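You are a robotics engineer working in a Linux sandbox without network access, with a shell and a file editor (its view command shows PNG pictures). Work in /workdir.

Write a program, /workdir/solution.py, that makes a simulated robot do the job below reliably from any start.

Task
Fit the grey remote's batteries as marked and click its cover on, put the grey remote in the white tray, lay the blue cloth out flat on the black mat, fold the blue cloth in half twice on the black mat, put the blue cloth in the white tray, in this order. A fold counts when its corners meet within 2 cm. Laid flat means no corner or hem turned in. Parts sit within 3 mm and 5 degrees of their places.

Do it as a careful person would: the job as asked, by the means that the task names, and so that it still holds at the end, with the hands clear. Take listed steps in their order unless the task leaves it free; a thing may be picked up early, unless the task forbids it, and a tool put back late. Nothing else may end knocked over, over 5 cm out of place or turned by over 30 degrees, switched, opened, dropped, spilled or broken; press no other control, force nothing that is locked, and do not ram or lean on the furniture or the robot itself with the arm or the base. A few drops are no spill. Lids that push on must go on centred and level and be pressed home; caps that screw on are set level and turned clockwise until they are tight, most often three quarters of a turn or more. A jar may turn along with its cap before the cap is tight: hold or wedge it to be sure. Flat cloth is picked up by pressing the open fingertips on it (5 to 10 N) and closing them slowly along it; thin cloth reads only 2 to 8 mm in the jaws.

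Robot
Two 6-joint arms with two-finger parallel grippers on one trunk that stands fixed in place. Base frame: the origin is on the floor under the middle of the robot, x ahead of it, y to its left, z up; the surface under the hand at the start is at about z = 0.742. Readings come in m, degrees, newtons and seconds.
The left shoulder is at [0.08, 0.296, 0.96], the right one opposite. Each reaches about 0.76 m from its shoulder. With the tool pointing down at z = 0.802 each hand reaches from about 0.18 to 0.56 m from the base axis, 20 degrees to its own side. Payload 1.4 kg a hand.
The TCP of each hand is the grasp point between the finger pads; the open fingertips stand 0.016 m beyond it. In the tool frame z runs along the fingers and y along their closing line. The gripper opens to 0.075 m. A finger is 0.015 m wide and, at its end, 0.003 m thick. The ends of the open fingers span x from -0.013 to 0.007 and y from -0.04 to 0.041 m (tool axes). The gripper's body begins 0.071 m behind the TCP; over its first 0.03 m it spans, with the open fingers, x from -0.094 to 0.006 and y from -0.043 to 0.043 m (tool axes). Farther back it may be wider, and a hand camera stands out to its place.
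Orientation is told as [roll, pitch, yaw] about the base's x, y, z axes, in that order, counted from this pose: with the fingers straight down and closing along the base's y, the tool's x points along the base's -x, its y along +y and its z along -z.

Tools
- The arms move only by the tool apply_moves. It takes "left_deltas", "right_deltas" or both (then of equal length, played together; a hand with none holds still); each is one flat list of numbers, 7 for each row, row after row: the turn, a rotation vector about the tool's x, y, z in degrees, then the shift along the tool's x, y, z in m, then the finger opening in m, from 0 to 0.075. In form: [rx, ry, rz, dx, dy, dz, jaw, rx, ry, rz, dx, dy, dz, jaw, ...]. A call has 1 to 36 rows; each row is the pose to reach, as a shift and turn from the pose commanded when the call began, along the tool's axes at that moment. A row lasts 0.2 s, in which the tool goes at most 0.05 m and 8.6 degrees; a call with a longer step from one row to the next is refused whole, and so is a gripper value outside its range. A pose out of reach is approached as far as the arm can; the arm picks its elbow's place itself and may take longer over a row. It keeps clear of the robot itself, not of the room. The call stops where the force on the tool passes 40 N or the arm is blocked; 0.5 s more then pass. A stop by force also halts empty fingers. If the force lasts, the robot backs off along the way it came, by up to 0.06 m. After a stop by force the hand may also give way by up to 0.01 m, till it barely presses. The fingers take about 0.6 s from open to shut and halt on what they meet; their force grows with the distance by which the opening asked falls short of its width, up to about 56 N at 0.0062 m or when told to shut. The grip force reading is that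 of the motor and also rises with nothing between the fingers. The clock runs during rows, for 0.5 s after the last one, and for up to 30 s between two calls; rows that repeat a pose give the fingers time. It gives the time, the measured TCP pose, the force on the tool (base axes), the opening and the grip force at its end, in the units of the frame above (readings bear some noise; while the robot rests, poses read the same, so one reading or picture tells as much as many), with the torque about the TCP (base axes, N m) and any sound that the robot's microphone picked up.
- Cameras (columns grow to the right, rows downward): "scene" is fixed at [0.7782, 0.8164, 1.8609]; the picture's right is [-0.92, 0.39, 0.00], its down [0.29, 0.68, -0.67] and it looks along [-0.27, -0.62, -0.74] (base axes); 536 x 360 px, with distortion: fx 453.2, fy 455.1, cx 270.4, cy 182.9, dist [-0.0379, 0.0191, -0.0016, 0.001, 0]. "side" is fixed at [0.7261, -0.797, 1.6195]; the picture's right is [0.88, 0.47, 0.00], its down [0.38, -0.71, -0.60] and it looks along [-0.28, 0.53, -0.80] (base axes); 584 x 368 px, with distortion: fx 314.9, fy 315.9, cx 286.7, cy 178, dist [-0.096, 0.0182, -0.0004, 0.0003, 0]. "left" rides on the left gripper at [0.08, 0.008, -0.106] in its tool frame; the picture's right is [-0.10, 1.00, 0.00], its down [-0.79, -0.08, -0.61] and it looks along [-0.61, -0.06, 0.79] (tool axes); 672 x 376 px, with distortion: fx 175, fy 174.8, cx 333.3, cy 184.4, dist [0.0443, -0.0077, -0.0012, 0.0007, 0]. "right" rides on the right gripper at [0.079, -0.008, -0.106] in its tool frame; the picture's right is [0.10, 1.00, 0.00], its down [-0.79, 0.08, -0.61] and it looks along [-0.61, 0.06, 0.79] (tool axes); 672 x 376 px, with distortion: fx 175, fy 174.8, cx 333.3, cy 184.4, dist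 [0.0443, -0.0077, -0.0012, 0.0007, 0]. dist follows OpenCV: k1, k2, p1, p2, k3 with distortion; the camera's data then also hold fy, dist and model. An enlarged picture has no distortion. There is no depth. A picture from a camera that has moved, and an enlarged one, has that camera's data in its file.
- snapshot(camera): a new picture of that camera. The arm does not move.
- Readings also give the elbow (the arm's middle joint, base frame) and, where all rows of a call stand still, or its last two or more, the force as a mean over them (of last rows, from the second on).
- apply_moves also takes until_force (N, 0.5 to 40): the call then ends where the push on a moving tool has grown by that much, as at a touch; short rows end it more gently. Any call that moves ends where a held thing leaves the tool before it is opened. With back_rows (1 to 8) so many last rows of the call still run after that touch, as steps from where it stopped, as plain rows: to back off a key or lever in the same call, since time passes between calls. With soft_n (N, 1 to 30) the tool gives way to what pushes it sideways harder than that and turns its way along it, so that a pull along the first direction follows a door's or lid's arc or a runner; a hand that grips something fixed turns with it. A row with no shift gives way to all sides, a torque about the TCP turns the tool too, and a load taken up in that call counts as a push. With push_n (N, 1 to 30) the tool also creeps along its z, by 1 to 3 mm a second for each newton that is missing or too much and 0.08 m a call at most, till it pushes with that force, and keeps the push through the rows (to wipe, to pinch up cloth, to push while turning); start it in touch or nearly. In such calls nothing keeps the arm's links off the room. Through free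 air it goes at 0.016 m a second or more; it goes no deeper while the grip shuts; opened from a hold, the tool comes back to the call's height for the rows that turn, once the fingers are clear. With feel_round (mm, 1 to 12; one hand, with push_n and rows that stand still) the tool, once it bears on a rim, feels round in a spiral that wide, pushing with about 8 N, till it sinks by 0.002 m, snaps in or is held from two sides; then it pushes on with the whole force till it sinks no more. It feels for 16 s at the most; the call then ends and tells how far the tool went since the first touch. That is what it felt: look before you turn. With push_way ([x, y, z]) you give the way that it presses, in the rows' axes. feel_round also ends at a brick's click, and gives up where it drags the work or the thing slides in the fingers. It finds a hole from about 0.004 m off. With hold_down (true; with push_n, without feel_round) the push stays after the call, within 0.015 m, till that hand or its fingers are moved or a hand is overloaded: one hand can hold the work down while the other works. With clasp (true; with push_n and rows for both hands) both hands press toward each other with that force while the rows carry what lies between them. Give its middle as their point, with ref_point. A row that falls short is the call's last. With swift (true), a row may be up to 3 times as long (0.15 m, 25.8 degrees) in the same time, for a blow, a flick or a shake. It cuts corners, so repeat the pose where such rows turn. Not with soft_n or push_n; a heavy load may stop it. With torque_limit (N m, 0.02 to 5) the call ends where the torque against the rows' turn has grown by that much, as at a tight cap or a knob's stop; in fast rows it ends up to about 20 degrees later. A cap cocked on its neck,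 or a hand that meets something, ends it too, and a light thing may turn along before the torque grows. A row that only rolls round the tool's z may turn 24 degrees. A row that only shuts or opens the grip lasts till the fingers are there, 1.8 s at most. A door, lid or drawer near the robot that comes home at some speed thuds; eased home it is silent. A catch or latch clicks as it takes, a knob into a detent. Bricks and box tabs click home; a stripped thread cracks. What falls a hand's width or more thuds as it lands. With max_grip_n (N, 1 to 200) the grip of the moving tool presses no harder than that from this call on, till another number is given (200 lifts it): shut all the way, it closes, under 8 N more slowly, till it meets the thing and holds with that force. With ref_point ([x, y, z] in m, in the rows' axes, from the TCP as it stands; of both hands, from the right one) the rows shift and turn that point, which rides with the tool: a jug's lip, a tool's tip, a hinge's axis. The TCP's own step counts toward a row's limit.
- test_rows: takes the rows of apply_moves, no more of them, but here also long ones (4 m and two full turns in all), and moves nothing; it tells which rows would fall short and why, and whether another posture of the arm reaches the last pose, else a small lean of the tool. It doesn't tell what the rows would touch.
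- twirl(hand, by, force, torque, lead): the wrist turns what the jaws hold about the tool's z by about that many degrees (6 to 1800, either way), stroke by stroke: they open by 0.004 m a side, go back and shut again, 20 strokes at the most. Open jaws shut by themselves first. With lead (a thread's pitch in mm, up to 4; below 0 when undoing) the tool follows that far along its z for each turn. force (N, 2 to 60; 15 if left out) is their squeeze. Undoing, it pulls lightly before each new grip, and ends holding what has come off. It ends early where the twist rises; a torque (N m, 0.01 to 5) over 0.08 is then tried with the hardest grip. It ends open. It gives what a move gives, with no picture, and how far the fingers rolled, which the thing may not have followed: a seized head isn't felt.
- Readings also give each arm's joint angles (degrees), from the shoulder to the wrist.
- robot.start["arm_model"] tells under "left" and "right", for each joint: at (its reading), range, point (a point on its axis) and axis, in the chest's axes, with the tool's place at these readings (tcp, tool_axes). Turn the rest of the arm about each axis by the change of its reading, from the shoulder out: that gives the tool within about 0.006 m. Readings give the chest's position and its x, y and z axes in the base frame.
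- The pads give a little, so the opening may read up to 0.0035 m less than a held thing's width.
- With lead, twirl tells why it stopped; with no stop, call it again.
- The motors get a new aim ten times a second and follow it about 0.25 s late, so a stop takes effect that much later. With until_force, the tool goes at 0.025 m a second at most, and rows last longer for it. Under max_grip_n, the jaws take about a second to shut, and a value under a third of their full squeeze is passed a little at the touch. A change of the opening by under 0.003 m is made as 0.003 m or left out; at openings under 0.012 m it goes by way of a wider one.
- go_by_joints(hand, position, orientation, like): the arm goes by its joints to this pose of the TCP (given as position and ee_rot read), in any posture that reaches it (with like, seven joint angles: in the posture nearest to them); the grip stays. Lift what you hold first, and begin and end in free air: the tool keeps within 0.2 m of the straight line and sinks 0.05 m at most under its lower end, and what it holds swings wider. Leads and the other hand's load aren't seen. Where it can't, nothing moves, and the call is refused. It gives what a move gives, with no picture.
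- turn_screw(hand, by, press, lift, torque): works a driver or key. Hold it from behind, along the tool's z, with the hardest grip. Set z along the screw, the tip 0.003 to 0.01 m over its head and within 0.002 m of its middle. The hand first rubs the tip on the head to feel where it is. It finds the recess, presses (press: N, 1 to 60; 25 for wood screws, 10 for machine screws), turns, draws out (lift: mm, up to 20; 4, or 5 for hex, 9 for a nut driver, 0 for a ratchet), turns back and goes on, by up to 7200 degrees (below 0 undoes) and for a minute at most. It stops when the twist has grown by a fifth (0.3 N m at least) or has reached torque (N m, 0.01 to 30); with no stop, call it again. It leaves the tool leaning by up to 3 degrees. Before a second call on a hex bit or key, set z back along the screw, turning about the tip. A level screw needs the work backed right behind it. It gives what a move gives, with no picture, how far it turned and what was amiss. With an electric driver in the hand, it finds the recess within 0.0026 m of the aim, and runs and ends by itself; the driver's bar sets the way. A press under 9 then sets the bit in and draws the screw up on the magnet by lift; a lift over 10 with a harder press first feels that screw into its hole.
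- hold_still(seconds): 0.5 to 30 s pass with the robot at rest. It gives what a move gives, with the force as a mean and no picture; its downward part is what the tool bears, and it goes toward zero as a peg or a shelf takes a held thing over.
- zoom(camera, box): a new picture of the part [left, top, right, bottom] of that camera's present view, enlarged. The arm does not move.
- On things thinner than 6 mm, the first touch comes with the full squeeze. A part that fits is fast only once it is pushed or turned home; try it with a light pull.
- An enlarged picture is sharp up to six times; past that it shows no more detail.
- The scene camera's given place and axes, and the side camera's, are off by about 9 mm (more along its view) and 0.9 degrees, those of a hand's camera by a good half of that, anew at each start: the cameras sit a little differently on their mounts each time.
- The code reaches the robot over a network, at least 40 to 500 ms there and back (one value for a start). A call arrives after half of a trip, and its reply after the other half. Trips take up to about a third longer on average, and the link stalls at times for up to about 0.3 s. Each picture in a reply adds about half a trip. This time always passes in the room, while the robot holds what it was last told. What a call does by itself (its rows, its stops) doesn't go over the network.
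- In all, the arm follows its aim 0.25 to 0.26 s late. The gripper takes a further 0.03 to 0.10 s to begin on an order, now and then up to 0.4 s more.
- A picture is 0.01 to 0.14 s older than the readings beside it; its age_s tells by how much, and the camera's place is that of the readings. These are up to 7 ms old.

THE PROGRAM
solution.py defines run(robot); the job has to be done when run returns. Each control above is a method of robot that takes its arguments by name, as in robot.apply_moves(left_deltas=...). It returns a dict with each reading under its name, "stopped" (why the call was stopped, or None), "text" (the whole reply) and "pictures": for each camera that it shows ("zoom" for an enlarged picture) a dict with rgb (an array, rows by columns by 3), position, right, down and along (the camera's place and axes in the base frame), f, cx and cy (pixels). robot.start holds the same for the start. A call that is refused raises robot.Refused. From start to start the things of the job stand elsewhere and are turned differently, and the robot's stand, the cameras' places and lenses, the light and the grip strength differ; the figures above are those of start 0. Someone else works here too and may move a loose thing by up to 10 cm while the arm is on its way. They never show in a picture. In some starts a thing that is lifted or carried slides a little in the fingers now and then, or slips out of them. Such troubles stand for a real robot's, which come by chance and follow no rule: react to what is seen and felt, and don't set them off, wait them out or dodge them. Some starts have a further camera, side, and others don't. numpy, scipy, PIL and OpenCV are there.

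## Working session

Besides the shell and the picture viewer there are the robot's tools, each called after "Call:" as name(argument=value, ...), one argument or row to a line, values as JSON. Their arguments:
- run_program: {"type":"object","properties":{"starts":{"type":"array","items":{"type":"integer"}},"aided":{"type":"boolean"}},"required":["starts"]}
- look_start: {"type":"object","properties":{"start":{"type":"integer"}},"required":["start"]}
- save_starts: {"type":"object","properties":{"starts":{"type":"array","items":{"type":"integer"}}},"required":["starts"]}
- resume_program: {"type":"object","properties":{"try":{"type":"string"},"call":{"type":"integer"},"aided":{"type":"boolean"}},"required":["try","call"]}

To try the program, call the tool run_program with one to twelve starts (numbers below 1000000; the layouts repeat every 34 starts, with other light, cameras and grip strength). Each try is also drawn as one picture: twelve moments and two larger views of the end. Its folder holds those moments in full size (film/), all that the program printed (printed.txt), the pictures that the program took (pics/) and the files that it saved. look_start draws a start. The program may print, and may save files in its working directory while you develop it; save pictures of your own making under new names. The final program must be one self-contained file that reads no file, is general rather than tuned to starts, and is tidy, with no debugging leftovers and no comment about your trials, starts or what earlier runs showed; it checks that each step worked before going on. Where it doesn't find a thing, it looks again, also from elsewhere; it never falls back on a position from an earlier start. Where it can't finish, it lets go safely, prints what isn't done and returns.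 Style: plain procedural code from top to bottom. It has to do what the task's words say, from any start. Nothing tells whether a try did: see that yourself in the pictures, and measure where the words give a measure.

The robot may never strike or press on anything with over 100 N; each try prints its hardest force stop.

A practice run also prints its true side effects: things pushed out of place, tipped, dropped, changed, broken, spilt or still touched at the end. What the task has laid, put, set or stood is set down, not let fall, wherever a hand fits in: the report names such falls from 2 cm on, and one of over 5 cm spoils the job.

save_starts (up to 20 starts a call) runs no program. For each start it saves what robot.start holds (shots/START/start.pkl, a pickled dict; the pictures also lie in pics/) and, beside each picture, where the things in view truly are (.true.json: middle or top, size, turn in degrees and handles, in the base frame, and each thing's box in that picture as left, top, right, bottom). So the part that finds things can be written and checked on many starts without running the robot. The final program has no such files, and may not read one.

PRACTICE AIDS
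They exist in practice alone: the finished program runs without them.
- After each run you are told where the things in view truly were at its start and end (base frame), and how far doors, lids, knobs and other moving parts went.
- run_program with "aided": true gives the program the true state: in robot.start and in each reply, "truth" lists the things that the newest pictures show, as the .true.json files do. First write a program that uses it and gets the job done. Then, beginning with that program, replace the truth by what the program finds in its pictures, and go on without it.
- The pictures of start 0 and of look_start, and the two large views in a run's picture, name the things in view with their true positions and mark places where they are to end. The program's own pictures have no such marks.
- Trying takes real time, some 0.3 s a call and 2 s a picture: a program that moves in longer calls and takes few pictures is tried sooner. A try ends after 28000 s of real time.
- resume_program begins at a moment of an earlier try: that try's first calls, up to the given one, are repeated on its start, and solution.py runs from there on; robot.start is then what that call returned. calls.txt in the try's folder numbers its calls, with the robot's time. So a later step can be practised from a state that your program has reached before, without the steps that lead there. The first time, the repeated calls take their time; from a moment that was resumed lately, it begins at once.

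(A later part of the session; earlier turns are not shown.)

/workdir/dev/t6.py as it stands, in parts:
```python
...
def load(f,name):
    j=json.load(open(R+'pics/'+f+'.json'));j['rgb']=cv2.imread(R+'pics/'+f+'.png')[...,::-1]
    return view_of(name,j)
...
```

```bash
cd /workdir; cat src/75_spread.py src/80_cloth.py src/90_run.py
```

```text
# ---------------------------------------------------------------- spreading the cloth

def work_middle():
    """Where the cloth is laid: on the mat, a little toward where both arms reach best."""
    return at_height(place(S.mat) + np.clip([0.48, -0.06, 0] - place(S.mat), [-0.035, -0.03, 0], [0.045, 0.03, 0]), MAT_Z)


def near_edge():
    return work_middle() - CLOTH / 2 * X


def trail(hand, length):
    """Hang the cloth up from one hand, and lay this length of it across the mat, toward that hand's side."""
    side, height = SIDE[hand], max(length + 0.08, 0.34)
    start = np.array([min(work_middle()[0], 0.48), np.clip(S.mat[1, 3] + 0.015 - side * length / 2, -0.27, 0.25), 0])
    end = start + side * length * Y
    start_leading(0.06)
    lead(station(np.clip(S.station[:3], [0.42, -1, 0], [0.6, 1, 2]), height - 0.08, S.station[3]),
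         station(start, height, -90 * side), step=0.035, pause=2); scene(start + 0.95 * Z, 0.3)
    lead(station(start, length + 0.05, -90 * side), station(end - side * 0.06 * Y, 0.08, -90 * side),
         station(end, 0.014, -90 * side, 0, 30), step=0.022)
    let_go()


def fetch_heap():
    """Grab the cloth in its midst wherever it lies, and bring it onto the mat."""
    cloth = find_heap()
    for _ in range(3):
        hand = "left" if cloth.middle[1] > -0.02 else "right"
        park(OTHER[hand])
        points = cloth.core[np.argsort(np.linalg.norm(cloth.core - SHOULDER[hand], axis=1))]
        poses = (pinch_pose(hand, point, heading(point - SHOULDER[hand])) for point in points[len(points) // 3::-25])
        pose = first((pose for pose in poses if pose is not None), "the cloth is out of reach")
        rise(hand, 0.88)
        travel(hand, above(hand, pose, tips_of(pose), 0.13), 0.05, pause=1)
        before, cloth = cloth, footprint([look(name) for name in (*S.fixed, hand)])
        if cloth is None:
            break
        if np.linalg.norm(cloth.middle - before.middle) < 0.025:
            if nip(hand, pose, 0.05) is None:
                break
            S.holds.append(hand)
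            return trail(hand, 0.17)
    raise Failed("the cloth could not be grabbed")


def doubt(corner):
    """How unlike one of the cloth's own corners, lying free, a corner of its outline is."""
    tray = np.abs(carry(inv(S.place["tray"]), corner.tip)[:2]) - THINGS["tray"].half
    return max(corner.angle - 100, 0) / 25 + max(corner.blunt - 0.005, 0) / 0.008 + S.dice.normal(0, 0.15) + 99 * (tray.max() < 0.025)


def scoops(hand, cloth, corner, yaws):
    """The scoops at a corner that the hand can do, with their poses and how far each is from the first yaw and from upright."""
    for yaw in yaws:
        scoop = scoop_at(corner, yaw)
        pose = scoop_pose(hand, cloth.points, scoop)
        if pose is not None:
            yield scoop, pose, abs(yaw - yaws[0]) / 90 + (1 + pose[2, 2]) * 2


def draw_out(cloth):
    """Hang the cloth up by its sharpest corner and lay it down again, so that its folds fall open."""
    options = [(doubt(corner) - 8 * np.linalg.norm(corner.tip - cloth.middle) + strain / 2, hand, scoop)
               for corner in cloth.corners for hand in HANDS
               for scoop, _, strain in scoops(hand, cloth, corner, heading(corner.tip - SHOULDER[hand]) + np.array([0, 30, -30, 60, -60, 90, -90]))
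               if way(scoop.yaw - 90 * SIDE[hand]) @ corner.inward > 0.5]
    if not options:
        return fetch_heap()
    _, hand, scoop = min(options, key=lambda option: option[0]); DBG('draw out', hand, [c.tip is scoop.tip for c in cloth.corners].index(True), round(scoop.yaw), round(_, 2))
    park(OTHER[hand])
    take(hand, cloth, scoop)
    trail(hand, 0.34)


def make_room(hand, pose, scoop, other_pose, other_scoop):
    """Where a hand that has pinched can wait, so that the other one gets at its corner, and the trouble of it; or None."""
    away = unit(at_height(tips_of(pose) - tips_of(other_pose), 0))
    short = max(0.24 - np.linalg.norm(tips_of(pose) - tips_of(other_pose)), 0)
    others = other_pose, above(OTHER[hand], other_pose, other_scoop.tip)
    for lean, drawn in ((0, 0), (30, 0), (30, short)):
        wait = leaning(hand, tips_of(pose) + drawn * away + (0.012 + lean / 2500) * Z, scoop.yaw, -lean * away)
        if reachable(hand, wait) and all(arms_apart({hand: wait, OTHER[hand]: other}) > 0.045 for other in others):
            return lean / 150 + 4 * drawn + 9 * max(0.28 - tips_of(wait)[0], 0), hand, wait
    return None


def best_pair(cloth, stale):
    """A plan for taking the two corners that most likely end a hem, and its cost."""
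    doubts = [doubt(corner) + 1.2 * any(np.linalg.norm((corner.tip - point)[:2]) < 0.06 for point in stale) for corner in cloth.corners]
    pairs = []
    for (left, a), (right, b) in permutations(zip(cloth.corners, doubts), 2):
        length, facing = np.linalg.norm(left.tip - right.tip), wrap(heading(left.tip - right.tip) - 90)
        beyond = ((cloth.points - left.tip) @ way(facing) > 0).mean()
        if 0.12 < length < 0.36 and abs(facing) < 110:
            pairs.append((a + b + min(max(0.29 - length, 0) / 0.07, 1) + max(length - 0.32, 0) / 0.02 + 3 * min(beyond, 1 - beyond)
                          + abs(facing) / 200 + 0.3 * (beyond < 0.5), left, right, facing))
    best = SimpleNamespace(cost=4, scoops=None)
    for cost, left, right, facing in sorted(pairs, key=lambda pair: pair[0]):
        carried = station(np.maximum((left.tip + right.tip) / 2, [0.33, -1, 0]), 0.09, facing, max(np.linalg.norm(left.tip - right.tip) - 0.04, 0.2))
        if cost > best.cost or not arms_apart(hold_poses(carried, HANDS)) > 0.035:
            continue
        ways = [list(scoops(hand, cloth, corner, facing - SIDE[hand] * np.array([90, 70, 110, 45, 20, 0, -25])))
                for hand, corner in zip(HANDS, (left, right))]
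        for (a, pose_a, strain_a), (b, pose_b, strain_b) in sorted(product(*ways), key=lambda both: both[0][2] + both[1][2]):
            total = cost + (strain_a + strain_b) / 2
            if total > best.cost:
                break
            for trouble, hand, wait in filter(None, (make_room("left", pose_a, a, pose_b, b), make_room("right", pose_b, b, pose_a, a))):
                if total + trouble < best.cost:
                    best = SimpleNamespace(cost=total + trouble, scoops={"left": a, "right": b}, first=hand, wait=wait)
    return best if best.scoops else None


def hang_up(point):
    """Lift the cloth that both hands hold clear of the mat, and return the span at which it is taut."""
    start_leading(0.09, 0.33)
    lead(station(point, LENGTH + 0.05, 0, S.station[4]))
    return stretch()


def lay_down(span, toward):
    """Lay the hanging cloth out, with the hands going toward the robot (1) or away from it (-1). Returns where they let go."""
    end = work_middle() - toward * (CLOTH / 2 - 0.018) * X
    lead(station(end + toward * 0.345 * X, LENGTH + 0.05, 0, span), pause=1)
    lead(*(station(end + toward * along * X, height, 0, span, roll * (toward > 0)) for along, height, roll in
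           ((0.345, LENGTH + 0.013, 0), (0.3, 0.25, 0), (0.2, 0.24, 0), (0.12, 0.18, 0), (0.04, 0.06, 20), (0, 0.008, 40))), step=0.018, pause=1)
    points = [fingertips(hand) for hand in HANDS]
    let_go(toward)
    return points


def lay_out(cloth, pair):
    """Hang the cloth up from both hands and lay it down, on that side of them on which it lay."""
    left, right = (pair.scoops[hand].tip for hand in HANDS)
    toward = 1 if np.cross(right - left, cloth.middle - left)[2] > 0 else -1
    park(OTHER[pair.first])
    take(pair.first, cloth, pair.scoops[pair.first])
    check_holds(follow({pair.first: swing(pair.first, pair.wait, step=0.015)}))
    try:
        take(OTHER[pair.first], cloth, pair.scoops[OTHER[pair.first]], 0.045)
    except Failed as trouble:
        if cloth.area > 0.7:
            raise
        print(f"{trouble}; drawing the cloth out with one hand"); DBG('MISHAP', trouble)
        rise(OTHER[pair.first], 0.9)
        park(OTHER[pair.first])
        trail(pair.first, 0.34)
        return []
    span = hang_up(work_middle()); DBG('   toward', toward)
    return lay_down(span, toward)


def smooth(corner, middle):
    """Stroke a curled corner outward with one hand, while the other one holds the cloth down."""
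    out = unit(at_height(corner - middle, 0))
    hand = "left" if out[1] > 0 else "right"
    start = stroking(hand, corner - 0.06 * out, out)
    end = leaning(hand, tips_of(start) + 0.075 * out, heading(-start[:3, 0]))
    pins = (corner - back * out for back in np.arange(0.13, 0.34, 0.02))
    point = next((point for point in pins if arms_apart({hand: start, OTHER[hand]: slanted(OTHER[hand], point, 0)}) > 0.05), None)
    if point is None or not (reachable(hand, start) and reachable(hand, end) and reachable(OTHER[hand], slanted(OTHER[hand], point, 0), clear=0.015)):
        return DBG('  cannot smooth', corner)
    park(OTHER[hand])
    rise(hand, MAT_Z + 0.07)
    travel(hand, reaching(hand, shift(0, 0, 0.07) @ start), 0)
    pin(OTHER[hand], point)
    stroke(hand, start, end)
    unpin(OTHER[hand]); tc('smoothed')


def spread_further(cloth):
    """One move toward a flat cloth. Where two hands have gained nothing for a while, it is drawn out anew by one."""
    memo, outspread = S.spreading, cloth and cloth.area > 0.88
    if outspread:
        corners, short, stray = flaws(cloth)
        S.slack = min(S.slack + 0.0005, 0.016)
        curl = np.maximum(short - 0.008, 0).sum()
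        if stray < 0.03 and 0 < curl < memo.curl - 0.004:
            memo.curl = curl
            for corner in corners[short > 0.008]:
                smooth(corner, cloth.middle)
            return
    memo.curl = 1
    memo.stalls, memo.area = (0, cloth.area) if cloth and cloth.area > memo.area + 0.04 else (memo.stalls + 1, memo.area)
    patience = 8 if memo.area > 0.9 else 4 if memo.area > 0.8 else 2
    pair = cloth and memo.stalls < patience and best_pair(cloth, [] if outspread and memo.stalls % 3 < 2 else memo.stale)
    if pair:
        DBG('pair', round(pair.cost, 2), pair.first, [([c.tip is s.tip for c in cloth.corners].index(True), round(s.yaw)) for s in pair.scoops.values()], 'stalls', memo.stalls)
        memo.stale = lay_out(cloth, pair)
        return
    forget_spreading()
    if cloth:
        draw_out(cloth)
    else:
        fetch_heap()


def forget_spreading():
    S.spreading = SimpleNamespace(stale=[], area=0, stalls=0, curl=1)


# ---------------------------------------------------------------- folding and stowing the cloth

def near_corners(cloth):
    """The cloth's near left and near right corner, and the way across the edge between them, into the cloth."""
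    left, right = four_corners(cloth)[1][:2]
    inward = np.cross(Z, unit(right - left))
    return [SimpleNamespace(tip=tip, inward=unit(inward + unit(other - tip))) for tip, other in ((left, right), (right, left))], inward


def fold_once(cloth):
    """Hang the cloth up by its near hem, lay its lower half down away from the robot and bring the hem back over it."""
    corners, inward = near_corners(cloth)
    hems = [take(hand, cloth, scoop_at(corner, heading(inward) - 90 * SIDE[hand])) for hand, corner in zip(HANDS, corners)]; tc('taken')
    near = work_middle()
    near[0] = max(S.mat[0, 3] - 0.17, 0.33)
    span = hang_up(near - 0.04 * X); tc('hung')
    lead(*(station(near + along * X, height, 0, span) for along, height in
           ((-0.075, LENGTH + 0.04), (-0.075, LENGTH + 0.013), (-0.03, 0.25), (0.08, 0.24), (0.16, 0.18), (0.235, 0.108), (0.26, 0.088))), step=0.018)
    lead(station(near + 0.16 * X, 0.122, 0, span), station(near + 0.075 * X, 0.06, 0, span), step=0.015, pause=1); tc('draped')
    tips = []
    for hand in HANDS:
        guess = near + 0.01 * X + SIDE[hand] * CLOTH / 2 * Y
        tips.append(tip_of(blue_near(hand, guess, 0.065), guess, way(-SIDE[hand] * 45))); mark(LAST[0], [guess, tips[-1]])
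    DBG('  bottom', np.round(np.array(tips)[:, :2] * 1000).tolist(), np.round(hems, 3))
    short = CLOTH - np.linalg.norm(tips[0] - tips[1])
    if short > 0.04 or abs(tips[0][0] - tips[1][0]) > 0.05:
        lead(station(near + 0.1 * X, LENGTH + 0.04, 0, span))
        lay_down(span, 1)
        raise Failed("the cloth's lower corners did not come to lie flat")
    left, right = (tip + hem * np.cross(unit(tips[0] - tips[1]), Z) for tip, hem in zip(tips, hems))
    middle, facing, span = (left + right) / 2, heading(left - right) - 90, span - np.clip(short, 0.004, 0.015)
    lead(station(middle, 0.03, facing, span, 40), station(middle, 0.008, facing, span, 40), step=0.012, pause=1); tc('placed')
    let_go(); tc('off')
    square_up(dict(zip(HANDS, tips)), facing)


def square_up(bottom, facing):
    """Iron the upper corners of the once folded cloth, and slide them till they lie on the lower ones."""
    ways = {hand: (way(facing), way(facing - 90 * SIDE[hand])) for hand in HANDS}
    for hand in HANDS:
        smooth(bottom[hand], bottom[hand] + 0.15 * way(facing - 57 * SIDE[hand]))
    for rounds in range(3):
        misses = {}
        for hand in HANDS:
            tip = see_top(hand, bottom[hand], ways[hand])
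            misses[hand] = np.zeros(2) if tip is None else np.dot(ways[hand], tip - bottom[hand]) - [0.002, 0.001]
        DBG('  misses', {hand: np.round(miss * 1000).tolist() for hand, miss in misses.items()})
        worst = max(np.abs(miss).max() for miss in misses.values())
        if worst < 0.005 or rounds == 2:
            return worst
        for hand in sorted(HANDS, key=lambda hand: -misses[hand][1]):
            by = -np.maximum(misses[hand], [-1, 0]) @ ways[hand]
            if np.linalg.norm(by) > 0.004:
                slide_top(hand, bottom[hand] + (np.maximum(misses[hand], 0) + 0.026) @ ways[hand], by)


def left_behind(point, half):
    """Whether a layer still lies about a point from which the right hand has lifted the cloth."""
    steps = np.linspace(-half, half, 11)
    grid = point + box_corners(steps, steps, [0])
    views = [look_closely(name, square(point, 0.05)) for name in (*S.fixed, "right")]; mark(views[-1], [point])
    maps = blue_maps(views, grid); DBG('  behind', np.round((maps > BLUE).mean(1), 2), np.round(np.isfinite(maps).mean(1), 2)); tc('lifted')
    return (~(maps < BLUE).any(0) & (maps > BLUE).any(0)).mean() > 0.3


def fold_again(cloth):
    """Scoop up both layers by the near left corner and turn the left half over like a page."""
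    (left, right), inward = near_corners(cloth)
    park("left")
    target, _ = look_at_corner("right", leaning("right", right.tip + 0.025 * inward, heading(inward)), right.tip, right.inward, 0.02)
    scoop = scoop_at(left, heading(inward), P.d2, P.o2, 2)
    hem = take("right", cloth, scoop, 0.02); tc('taken')
    across = np.cross(inward, Z)
    start, facing = fingertips("right"), heading(-across)

    def spot(ahead, back):
        return target + ahead * inward - back * across

    end = spot((start - scoop.tip) @ inward + P.x2, hem + P.k2); DBG('  hem', round(hem, 3), 'left', np.round(scoop.tip * 1000), 'right', np.round(target * 1000), 'end', np.round(end * 1000))
    S.station = station(start, 0.012, facing)
    arc = [station(start + (end - start) * (1 - np.cos(np.radians(angle))) / 2, 0.014 + 0.1 * np.sin(np.radians(angle)), facing, 0,
                   np.interp(angle, (0, 80, 130, 180), (0, 80, 80, 52))) for angle in np.linspace(0, 180, 15)]
    lead(*arc[1:6], step=0.02, pause=1)
    if left_behind(scoop.tip + 0.025 * left.inward, 0.015):
        lead(*arc[4::-1], step=0.02)
        let_go(); tc('back')
        raise Failed("a layer stayed behind")
    lead(*arc[6:], step=0.02, pause=1); tc('placed'); scene(spot(.07, .07), .12)

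    # The flap's far end lags behind, so the left hand sweeps it over, and then holds the flap while the right one lets go.
    sweep = [slanted("left", spot(*at), height, 40) for *at, height in
             ((0.06, 0.16, 0.1), (0.06, 0.16, 0.04), *np.linspace((0.075, 0.12, 0.018), (0.145, 0.01, 0.018), 9))]
    DBG('  apart', [round(arms_apart({'left': p, 'right': aim('right')}) * 1000) for p in sweep], [round(room('left', p)) for p in sweep])
    sweep = list(takewhile(lambda pose: arms_apart({"left": pose, "right": aim("right")}) > P.apart, sweep))
    if len(sweep) < 3:
        raise Failed("the left hand cannot get at the flap")
    travel("left", sweep[0], 0.04)
    go("left", *sweep[1:], step=0.015); tc('swept'); scene(spot(.07, .07), .12)
    anchor = spot(0.055, 0.115)
    pin("left", anchor); tc('pinned')
    let_go(); tc('off'); scene(spot(.07, .07), .12)
    for ahead in (0.035, 0.14, 0.008):
        out = unit(spot(ahead, 0) - anchor)
        stroke("right", *(hold_poses(station(point, -0.002, facing, 0, 35), ["right"])["right"]
                          for point in (anchor + 0.062 * out, spot(ahead, 0) + 0.02 * out))); tc('stroked'); scene(spot(.07, .07), .12)
    unpin("left")
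    park("left")
    ways = inward, -across
    for rounds in range(3):
        tip = see_top("right", target, ways)
        miss = np.zeros(2) if tip is None else np.dot(ways, tip - target) - 0.004; DBG('  miss', np.round(miss * 1000))
        if np.abs(miss).max() < 0.005 or rounds == 2:
            break
        slide_top("right", target + (np.maximum(miss, 0) + 0.028) @ ways, -miss @ ways)


def astride(points, tip, inward):
    """The point farthest behind a corner's tip about which the open fingers come down on either side of the cloth."""
    across = np.cross(Z, inward)
    for depth in np.arange(0.034, 0.013, -0.002):
        lane = (points[np.abs((points - tip) @ inward - depth) < 0.008] - tip) @ across
        if len(lane) and np.ptp(lane) < OPEN - 0.008:
            return tip + depth * inward + (lane.min() + lane.max()) / 2 * across
    raise Failed("the corners do not lie together")


def stow_cloth(cloth):
    """Pinch the folded cloth's four corners all at once, hang it up by them and lay it into the tray beside the remote."""
    def held(point, height, lean=0):
        return leaning("right", at_height(point, MAT_Z + height), diagonal, lean * way(diagonal))

    scene(cloth.middle, .12); park("left")
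    (_, corner), inward = near_corners(cloth)
    diagonal = heading(corner.inward)
    tip, points = look_at_corner("right", held(corner.tip + 0.024 * corner.inward, 0), corner.tip, corner.inward, 0.02, 0.07, OPEN)
    pose = pinch_pose("right", astride(points, tip, corner.inward), diagonal)
    if pose is None or nip("right", pose, OPEN) is None:
        raise Failed("the folded cloth could not be pinched")
    S.holds = ["right"]
    start = fingertips("right"); tc('taken')
    depth = (start - tip) @ corner.inward; DBG('  depth', round(depth * 1000))
    check_holds(go("right", held(start + 0.02 * corner.inward, 0.05), held(start + 0.045 * corner.inward, 0.09), step=0.015, pause=1))
    if left_behind(tip + 0.018 * corner.inward, 0.008):
        check_holds(go("right", held(start + 0.02 * corner.inward, 0.05), held(start, 0.012), step=0.012, pause=1))
        raise Failed("a layer stayed behind")
    check_holds(go("right", held(cloth.middle, 0.24), step=0.02)); scene(at_height(cloth.middle, .87))
    length = CLOTH / np.sqrt(2) - depth
    for _ in range(3):
        tray = S.place["tray"]
        diagonal = 45 + wrap(yaw_of(tray), 180)
        end = carry(tray, [-0.033 * np.sign(carry(inv(tray), place(S.place["remote"]))[0]), 0, 0]) - (length - depth) / 2 * way(diagonal) + 0.006 * Y
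        check_holds(follow({"right": swing("right", held(end + length * way(diagonal), 0.24))}, pause=2))
        if not tray_has_moved():
            break
    check_holds(go("right", held(end + length * way(diagonal), length + 0.01), held(end + 0.04 * way(diagonal), 0.075, 15),
                   held(end, 0.014), step=0.012, pause=1)); tc('placed')
    S.holds = []
    grip("right", 0.03, pause=2)
    glide_or_fail("right", held(end, 0.06), step=0.012); tc('off')
    splay("right", held(end + 0.026 * way(diagonal), -0.001)); tc('splayed')
    overlook_tray(S.place["tray"]); scene(end + .08 * way(diagonal), .14)
    cloth = footprint(look_over(-1)); DBG('  in tray', cloth and np.round(np.abs(carry(inv(S.place["tray"]), cloth.rim)[:, :2]).max(0) * 1000), cloth and round(cloth.area, 2))
    if cloth is None or (np.abs(carry(inv(S.place["tray"]), cloth.rim)[:, :2]) > np.add(THINGS["tray"].half, 0.004)).any():
        raise Failed("the cloth does not lie in the tray")


# ---------------------------------------------------------------- the job

def do_cloth():
    """Spread, fold and stow the cloth. Its outline tells after each move how far the job has really come."""
    S.slack, S.dice = 0.009, np.random.default_rng(0)
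    forget_spreading()
    folds, repeats, upset = -1, 0, False
    for _ in range(P.n):
        try:
            if upset:
                upset = False
                give_up_holds()
            cloth, before = survey(), folds; tc('  now')
            folds = next((times for times in (folds + 1, folds) if 0 <= times <= 2 and is_folded(cloth, times)), -1)
            repeats = repeats + 1 if folds == before >= 0 else 0
            PEEK[0] = folds >= 0; folds != before and save_state('fold%d_%d' % (folds, S.robot.calls))
            if folds < 0 or repeats > 2:
                folds = -1
                spread_further(cloth)
            else:
                forget_spreading()
                (fold_once, fold_again, stow_cloth)[folds](cloth)
                if folds == 2:
                    return
        except MISHAPS as trouble:
            print(f"{trouble}; trying again"); DBG('MISHAP', trouble if isinstance(trouble, Failed) else traceback.format_exc())
            upset = True
    raise Failed("too many mishaps")


def look_round():
    get_bearings(); save_state('cal')
    S.table = table_cells(look_over())


def run(robot):
    begin(robot)
    S.place, S.marks, S.aside, S.filled, S.fallen, S.load, S.holds = {}, {}, {}, [], set(), None, []
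    to_do = ["fit the batteries", "click the cover on", "put the remote in the tray", "spread, fold and stow the cloth"]
    try:
        attempt(look_round)
        attempt(read_slots)
        for slot in (1, -1):
            attempt(fit_part, "battery", slot)
        to_do.pop(0)
        attempt(fit_part, "cover", 0)
        to_do.pop(0)
        attempt(stow_remote); PEEK[0] = False; save_state('stowed')
        to_do.pop(0)
        do_cloth(); save_state('end')
        print("done")
    except MISHAPS as trouble:
        print(f"{trouble}; not done: {', '.join(to_do)}"); DBG('GIVING UP', traceback.format_exc())
        for let_go_safely in (recover, give_up_holds):
            try:
                let_go_safely()
            except MISHAPS as trouble:
                print(trouble)
```

```bash
cd /workdir; cat dev/dbg.py dev/p.py dev/full.py dev/cl.py dev/x.py dev/b.sh dev/ll.sh dev/l1.sh dev/l2.sh dev/mm.sh dev/hd.py dev/sub.py
```

```text
# ---- development helpers
import pickle, time, os, sys, traceback
np.set_printoptions(precision=4,suppress=True,linewidth=170)
T0=time.time()
def DBG(*a):
    with open('log.txt','a') as f: print('[%5.0f|%4.0f]'%(S.reading['t'],time.time()-T0),*a,file=f)
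def save_state(name):
    pickle.dump({k:v for k,v in S.__dict__.items() if k not in('robot',)},open(name+'.pkl','wb'))
    DBG('STATE',name,'call',S.robot.calls)
class Spy:
    def __init__(s,robot,calls=0): s.r=robot;s.calls=calls;s.start=robot.start;s.Refused=robot.Refused;s.last=robot.start;s.truth={}; s.keep(robot.start)
    def keep(s,r):
        for n in {t['name'] for t in r.get('truth',[])}: s.truth[n]=[t for t in r['truth'] if t['name']==n]
    def __getattr__(s,n):
        def f(**k):
            s.calls+=1;r=getattr(s.r,n)(**k);s.last=r;s.keep(r)
            if n not in('snapshot','zoom','test_rows'):
                ex=[l for l in r['text'].split('\n') if not l.startswith(('t:','left_','right_','chest','left joints','right joints','stops so far'))]
                tag=' '.join(ex)
                for a,b in(('would meet the other arm','MEET'),('held thing left','left tool'),('was blocked','blocked')):
                    if a in tag and 'leant' not in tag: tag=b
                if ex and tag!=s.__dict__.get('tag'): DBG('   >>',s.calls,tag)
                if tag=='blocked' or 'passed its limit' in tag: DBG('   STOP',' '.join(ex)[:200],[(r[h+'_position'],r[h+'_contact_force'],r[h+'_ft_torque'],r[h+'_joint angles'],np.round(S.goal[h])) for h in HANDS])
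                s.tag=tag
            return r
        return f
def load_state(robot,path,calls):
    S.__dict__.update(pickle.load(open(path,'rb')));S.robot=Spy(robot,calls)
def truth(name): return S.robot.truth.get(name)
def show(h,tag=''):
    a,n=aim(h),now(h);r=S.reading
    DBG(tag,h,'p',place(n),'err',np.round((place(n)-place(a))*1000,1),np.round(twist_of(n@inv(a)),1),'F',r[h+'_contact_force'],'gap',gap(h),r[h+'_finger_force'],'q',np.round(S.motor[h]))
def keep(view,name):
    pickle.dump(view,open(name+'.view','wb'));cv2.imwrite(name+'.png',view.rgb[...,::-1]);return view
def guard(f):
    def run(robot):
        try: f(robot)
        except Exception: DBG(traceback.format_exc())
    return run
def W(p):
    m=truth('black mat')[0]['top']; return carry(S.mat@turn(2,wrap(-yaw_of(S.mat),90)+yaw_of(S.mat))@shift(-np.array(m)),p)
def tcorners(): return W(np.array(truth('blue cloth')[0]['own_corners']))
def tcloth(tag=''):
    c=truth('blue cloth')[0];DBG(tag,'cloth',np.round(tcorners(),3).tolist(),'open',c['lies_open'],'top',c['top_z'])
def shot(name,cam,centre,half=0.22):
    v=look_closely(cam,np.array(centre)+box_corners(*[(-half*.7,half*.7)]*3));return keep(v,name)
def overlay(view,things,name=None):
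    im=view.rgb[...,::-1].copy()
    for pose,pieces in things:
        for piece in pieces:
            for p in silhouette(view,pose,piece,4)[1]:
                if np.isfinite(p).all(): cv2.circle(im,tuple(np.round(p).astype(int).tolist()),0,(0,255,255),-1)
    if name: cv2.imwrite(name+'.png',im)
    return im
NK=[0]
def keep_fit(view,things):
    NK[0]+=1;overlay(view,[(p,THINGS[n].pieces) for p,n in things],'f%02d'%NK[0])
    pickle.dump((SimpleNamespace(**{k:v for k,v in view.__dict__.items() if k!='shades'}),things),open('f%02d.view'%NK[0],'wb'))
def tparts():
    look('scene');r=truth('grey remote')[0];R=shift(r['centre'])@turn(2,r['yaw']+180)@shift(0,0,-.011)
    DBG('TRUE',[(n[:3],np.round(carry(inv(R),t['centre'])*1000).tolist(),round(wrap(t['yaw']-r['yaw']+180)),t['tilt']) for n in('red battery','battery cover') for t in truth(n) or []])
def save_state(name):
    pickle.dump({k:v for k,v in S.__dict__.items() if k not in('robot','views')},open(name+'.pkl','wb'))
    DBG('STATE',name,'call',S.robot.calls)
def rec(tag,goal):
    h=S.load.hand;DBG('  ',tag,np.round(place(inv(S.place['remote']@shift(place(goal)))@now(h)@S.load.held)*1000,1),S.reading[h+'_contact_force'])
def tparts():
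    if not S.robot.truth: return
    look('scene');r=truth('grey remote')[0];R=shift(r['centre'])@turn(2,r['yaw']+180)@shift(0,0,-.011)
    DBG('TRUE',[(n[:3],np.round(carry(inv(R),t['centre'])*1000).tolist(),round(wrap(t['yaw']-r['yaw']+180)),t['tilt']) for n in('red battery','battery cover') for t in truth(n) or []])
NP=[0]
def pic(im,kind):
    NP[0]+=1;cv2.imwrite('%s%03d.png'%(kind,NP[0]),im);return NP[0]
def mark(view,points):
    im=view.rgb[...,::-1].copy()
    for p,c in zip(points,((0,255,255),(0,0,255),(0,255,0),(255,0,255))):
        if p is not None and np.isfinite(project(view,np.array([p]))).all(): cv2.circle(im,tuple(np.round(project(view,np.array([p]))[0]).astype(int).tolist()),4,c,-1)
    pic(im,'m')
PEEK=[True]
def peek(hand):
    if PEEK[0]: mark(look_closely(hand,carry(now(hand),box_corners((-0.035,0.035),(-0.04,0.04),(TIP,)))),carry(now(hand),box_corners((0,),(-gap(hand)/2,gap(hand)/2),(TIP,))))
def draw_survey(cloth,views):
    m=place(S.mat) if cloth is None or np.abs(cloth.middle-place(S.mat))[:2].max()<.2 else cloth.middle
    c=.0014;st=np.arange(.27,-.27,-c);g=np.stack(np.broadcast_arrays(m[0]+st[:,None],m[1]+st[None],MAT_Z+.002),-1)
    tops=[np.stack([sample(v.rgb[...,k].astype(np.float32),project(v,g)) for k in(2,1,0)],-1) for v in views]
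    im=np.nan_to_num(tops[[v.name for v in views].index('scene')]).astype(np.uint8)
    px=lambda p:(int(round((m[1]+.27-p[1])/c)),int(round((m[0]+.27-p[0])/c)))
    t=truth('blue cloth')
    if t:
        for p in tcorners(): cv2.circle(im,px(p),5,(0,0,255),1)
    if cloth:
        for p in cloth.rim[::2]: cv2.circle(im,px(p),0,(255,255,255),-1)
        for k,v in enumerate(cloth.corners): cv2.circle(im,px(v.tip),2,(0,255,255),-1);cv2.putText(im,str(k),px(v.tip-.02*v.inward+[-.005,.005,0]),0,.45,(0,255,255),1)
        cv2.putText(im,'%.2f'%cloth.area+(' (%.2f)'%t[0]['lies_open'] if t else ''),(5,im.shape[0]-8),0,.6,(255,255,255),1)
    n=pic(im,'s');pickle.dump((cloth,tcorners() if t else None,t,S.mat,[SimpleNamespace(**{k:v for k,v in w.__dict__.items() if k!='shades'}) for w in views]),open('s%03d.sv'%n,'wb'))
    if cloth: DBG('SURVEY',n,'area %.2f'%cloth.area,[(k,round(v.angle),round(v.blunt*1000)) for k,v in enumerate(cloth.corners)])
def tc(tag):
    if not S.robot.truth: return
    look('scene');p=tcorners();c=truth('blue cloth')[0]
    DBG(tag,np.round(p*1000-[0,0,742]).astype(int).tolist(),'open',c['lies_open'],'top',round(c['top_z']*1000-742),'d',sorted(round(np.linalg.norm(p[i]-p[j])*1000) for i in range(4) for j in range(i)))
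def old_state(robot,path,calls):
    load_state(robot,path,calls);S.tint={n:np.ones(3,np.float32) for n in S.lens};S.heard=[];S.holds=[]
    for n in S.lens: learn_tint(look(n))
    S.table=within(S.mat,.3,.5)
LAST=[]
def scene(c,h=.16):
    if PEEK[0]: pic(shot('x','scene',c,h).rgb[...,::-1],'m')
def start_number(): return int(os.getcwd().split('start')[-1])
def bench(robot,run='086'):
    S.__dict__.update(pickle.load(open('/workdir/runs/%s_start%d/stowed.pkl'%(run,start_number()),'rb')));S.robot=Spy(robot,0)
    S.link={};note(robot.start);S.fallen=set();S.unsure=set(HANDS);S.holds=[];S.dice=np.random.default_rng(0);S.slack=.02
    S.jaw={h:min(gap(h),OPEN) for h in HANDS};S.goal={h:S.link[h].copy() for h in HANDS};S.command={h:S.motor[h].copy() for h in HANDS}
    forget_spreading()
def keep_top(view,corner,ways,tip):
    t=None
    if S.robot.truth:
        look('scene');t=tcorners()
        DBG('   top',None if tip is None else np.round(np.dot(ways,tip-corner)*1000),'true',[np.round(np.r_[np.dot(ways,p-corner),p[2]-MAT_Z]*1000).astype(int).tolist() for p in t if np.linalg.norm(p-corner)<.08])
    mark(view,[corner+.003*Z,None,tip]);n='h%03d'%NP[0]
    pickle.dump(SimpleNamespace(**{k:v for k,v in view.__dict__.items() if k!='shades'}),open(n+'.view','wb'));pickle.dump((t,corner,ways),open(n+'.tc','wb'))
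P=SimpleNamespace(d2=.035,o2=.04,k2=.010,x2=.002,apart=.01,n=26)
_run=run
@guard
def run(robot):
    _run(Spy(robot))
# cloth only; the small parts stay where they are
@guard
def run(robot):
    begin(Spy(robot));S.place,S.filled,S.load,S.holds,S.fallen={},[],None,[],set()
    get_bearings();S.table=table_cells(look_over());PEEK[0]=False
    t=find_tray();S.place['remote']=t@shift(.103,0,0);save_state('stowed')
    do_cloth();save_state('end')
@guard
def run(robot):
    bench(robot);PEEK[0]=True
    do_cloth()
#!/bin/bash
cd /workdir; cat "$@" > solution.py; python3 -m py_compile solution.py
#!/bin/bash
# ll.sh n [regex]: logs of the last n run folders
cd /workdir; date +%H:%M; for R in $(ls -dt runs/*|head -$1|tac); do echo "== $R"; grep -E "${2:-.}" $R/log.txt | grep -v -E '^ *(File|try: f)|~~|\^\^' | sed -E 's/^\[ *([0-9]+)\|[ 0-9]+\]/\1/; s/np.float(32|64)//g; s/ +/ /g; s/\.0\b//g; s/, /,/g' | cut -c1-${W:-170} | tail -${T:-60}; done
#!/bin/bash
# l1.sh run_start [regex] : one log
cd /workdir; grep -E "${2:-.}" runs/$1/log.txt | grep -v -E '^ *(File|try: f)|~~|\^\^' | sed -E 's/^\[ *([0-9]+)\|[ 0-9]+\]/\1/; s/np.float(32|64)//g; s/ +/ /g; s/\.0\b//g; s/, /,/g' | cut -c1-${W:-170}
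#!/bin/bash
# spreading log
cd /workdir; awk '/STATE stowed/{p=1} /STATE fold0/{if(!ALL){print; exit}} p' runs/$1/log.txt | grep -E 'SURVEY|flaws|pair|draw out|MISHAP|STOP|MEET|cannot|  now|span|toward' | sed -E 's/^\[ *([0-9]+)\|[ 0-9]+\]/\1/; s/np.float(32|64)//g; s/ +/ /g; s/\.0\b//g; s/, /,/g; s/\. / /g; s/\.\]/]/g' | python3 -c "
import sys,re
o=''
for l in sys.stdin:
    t,l=l.rstrip().split(' ',1)
    if l.startswith('SURVEY'): print(o);o=t+' S'+l.split()[1]+' '+l.split()[3]
    elif l.startswith('now'): m=re.search(r'open (\S+) top (\d+) d (.*)',l);o+=' (%s %s%s)'%(m[1],m[2],' '+m[3] if float(m[1])>.85 else '')
    elif l.startswith('pair'): o+=' P'+l.split()[1]
    elif l.startswith('toward'): o+=' t'+l.split()[1]
    elif l.startswith('span'): o+=' '+l.split()[1][1:]
    else: o+=' |'+l[:75].replace('flaws ','').replace('sides ','').replace('slack ','<')
print(o)"
#!/bin/bash
# mm.sh n glob cols scale: montage of the last n run folders
cd /workdir; F=""; for R in $(ls -dt runs/*|head -$1|tac); do F="$F $(ls $R/$2.png 2>/dev/null| grep -v film.png | awk -F/ '{print substr($3,2) "\t" $0}' | sort | cut -f2)"; done; python3 dev/m.py a ${3:-4} ${4:-0.5} $F
import sys,glob,pickle,json
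exec(''.join(open(f).read() for f in sorted(glob.glob('/workdir/src/[1-8]*.py'))))
exec(open('/workdir/dev/dbg.py').read())
def sub(f,*pairs):
    s=open(f).read()
    for a,b in zip(pairs[::2],pairs[1::2]):
        assert s.count(a)==1,(f,a,s.count(a))
        s=s.replace(a,b)
    open(f,'w').write(s)
```

```bash
cd /workdir; for s in 45 50 54 56 57; do echo == $s; dev/l1.sh 106_start$s | awk '/STATE fold2/{p=1} p' | grep -E 'taken|placed|off|splayed|depth|nip|now' ; dev/l1.sh 106_start$s '  now' | tail -1; done; grep -m3 "robot's body" runs/106_start39/log.txt | cut -c1-400; python3 - <<'E'
import pickle
d=pickle.load(open('/workdir/runs/106_start56/s001.sv','rb'));print(d[2])
E
```

```text
== 45
1277 nip right 0.075 gap 0.0048 in 0 up -3 [(0),(0),(0),(0),(0),(0),(0),(0),(0),(0),(0),(0)]
1277 taken [[365,-265,53],[358,-270,44],[356,-274,36],[367,-268,36]] open 0.21 top 53 d [9,12,12,13,17,21]
1277 depth 22
1295 placed [[437,-585,49],[429,-591,38],[426,-593,31],[435,-591,27]] open 0.21 top 49 d [8,10,13,15,23,23]
1299 off [[435,-594,38],[435,-603,24],[419,-592,18],[429,-598,7]] open 0.23 top 42 d [16,17,19,20,26,32]
1310 splayed [[426,-583,24],[414,-587,17],[409,-581,15],[420,-588,5]] open 0.24 top 34 d [8,13,14,16,19,21]
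1242 now [[358,-267,7],[354,-282,9],[350,-281,8],[358,-281,4]] open 0.25 top 29 d [4,6,9,14,16,16]
== 50
1638 nip right 0.075 gap 0.0051 in 0 up -4 [(0),(0),(0),(0),(0),(0),(0),(0),(0),(0),(0),(0)]
1638 taken [[352,-245,40],[342,-252,27],[347,-248,60],[345,-252,41]] open 0.21 top 60 d [10,14,18,20,21,34]
1638 depth 22
1652 placed [[339,-559,39],[329,-564,27],[336,-561,60],[332,-564,40]] open 0.21 top 60 d [9,13,16,21,21,34]
1655 off [[339,-570,20],[323,-571,3],[323,-566,32],[325,-568,16]] open 0.24 top 36 d [13,15,16,20,23,29]
1666 splayed [[356,-582,15],[331,-582,3],[335,-576,25],[335,-579,16]] open 0.25 top 25 d [9,14,21,23,24,28]
1605 now [[338,-261,9],[340,-258,1],[341,-255,15],[333,-256,12]] open 0.25 top 20 d [8,9,9,9,13,14]
== 54
1750 nip right 0.075 gap 0.0047 in 0 up -3 [(0),(0),(0),(0),(0),(0),(0),(0),(0),(0),(0),(0)]
1750 taken [[339,-221,30],[335,-225,36],[336,-222,26],[334,-222,35]] open 0.21 top 46 d [3,5,7,8,9,10]
1750 depth 20
1768 placed [[445,-536,30],[441,-542,36],[442,-538,26],[440,-539,35]] open 0.19 top 50 d [3,5,8,9,9,11]
1775 off [[442,-545,21],[437,-542,13],[451,-537,16],[439,-548,15]] open 0.22 top 42 d [7,7,10,13,15,16]
1791 splayed [[458,-557,11],[444,-550,3],[470,-541,11],[454,-560,8]] open 0.23 top 33 d [6,15,18,20,25,29]
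1719 now [[339,-238,7],[325,-224,1],[334,-234,2],[327,-236,6]] open 0.26 top 24 d [8,8,12,13,13,21]
== 56
961 nip right 0.075 gap 0.0048 in 0 up -3 [(0),(0),(0),(0),(0),(0),(0),(0),(0),(0),(0),(0)]
961 taken [[361,-190,49],[360,-191,38],[367,-182,44],[355,-196,26]] open 0.2 top 49 d [11,11,13,14,25,26]
961 depth 20
978 placed [[454,-526,46],[453,-527,35],[462,-519,40],[449,-528,13]] open 0.22 top 46 d [11,12,13,22,31,33]
982 off [[453,-534,40],[450,-532,23],[451,-518,25],[441,-538,3]] open 0.25 top 40 d [14,17,22,23,31,39]
993 splayed [[459,-546,26],[458,-551,16],[461,-528,19],[448,-554,3]] open 0.25 top 27 d [11,17,19,23,27,33]
927 now [[353,-195,8],[355,-204,10],[347,-196,5],[352,-198,1]] open 0.26 top 21 d [7,7,8,9,11,12]
== 57
1345 nip right 0.075 gap 0.0048 in 0 up -2 [(0),(0),(0),(0),(0),(0),(0),(0),(0),(0),(0),(0)]
1345 taken [[342,-125,57],[342,-128,45],[339,-135,43],[332,-123,22]] open 0.2 top 57 d [8,12,17,25,26,36]
1345 depth 24
1361 placed [[414,-372,57],[415,-375,46],[412,-381,43],[404,-372,24]] open 0.19 top 57 d [7,11,17,22,25,34]
1364 off [[409,-395,23],[407,-391,20],[402,-396,15],[412,-395,12]] open 0.23 top 41 d [5,9,10,10,11,11]
1375 splayed [[413,-404,15],[412,-404,13],[412,-409,8],[424,-407,11]] open 0.24 top 29 d [2,7,9,12,12,13]
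1314 now [[334,-143,14],[334,-148,17],[325,-148,7],[325,-146,4]] open 0.26 top 17 d [4,6,12,13,14,16]
[  284| 258]    >> 181 left hand out of reach, approached as far as the arm can: row 1 (row 1: the arm would meet the robot's body; short by 0.004 m and 0.0 degrees)
[  284| 259]    >> 182 left hand out of reach, approached as far as the arm can: row 1 (row 1: the arm would meet the robot's body; short by 0.015 m and 1.0 degrees)
[  285| 260]    >> 184 left hand out of reach, approached as far as the arm can: row 1 (row 1: the arm would meet the robot's body; short by 0.009 m and 1.0 degrees)
[{'name': 'blue cloth', 'centre': [0.651, 0.352, 0.758], 'corners': [[0.77, 0.36, 0.743], [0.673, 0.444, 0.748], [0.517, 0.35, 0.741], [0.598, 0.25, 0.741]], 'top_z': 0.798, 'own_corners': [[0.517, 0.35, 0.741], [0.598, 0.25, 0.741], [0.726, 0.361, 0.741], [0.595, 0.432, 0.749]], 'lies_open': 0.31}]
```

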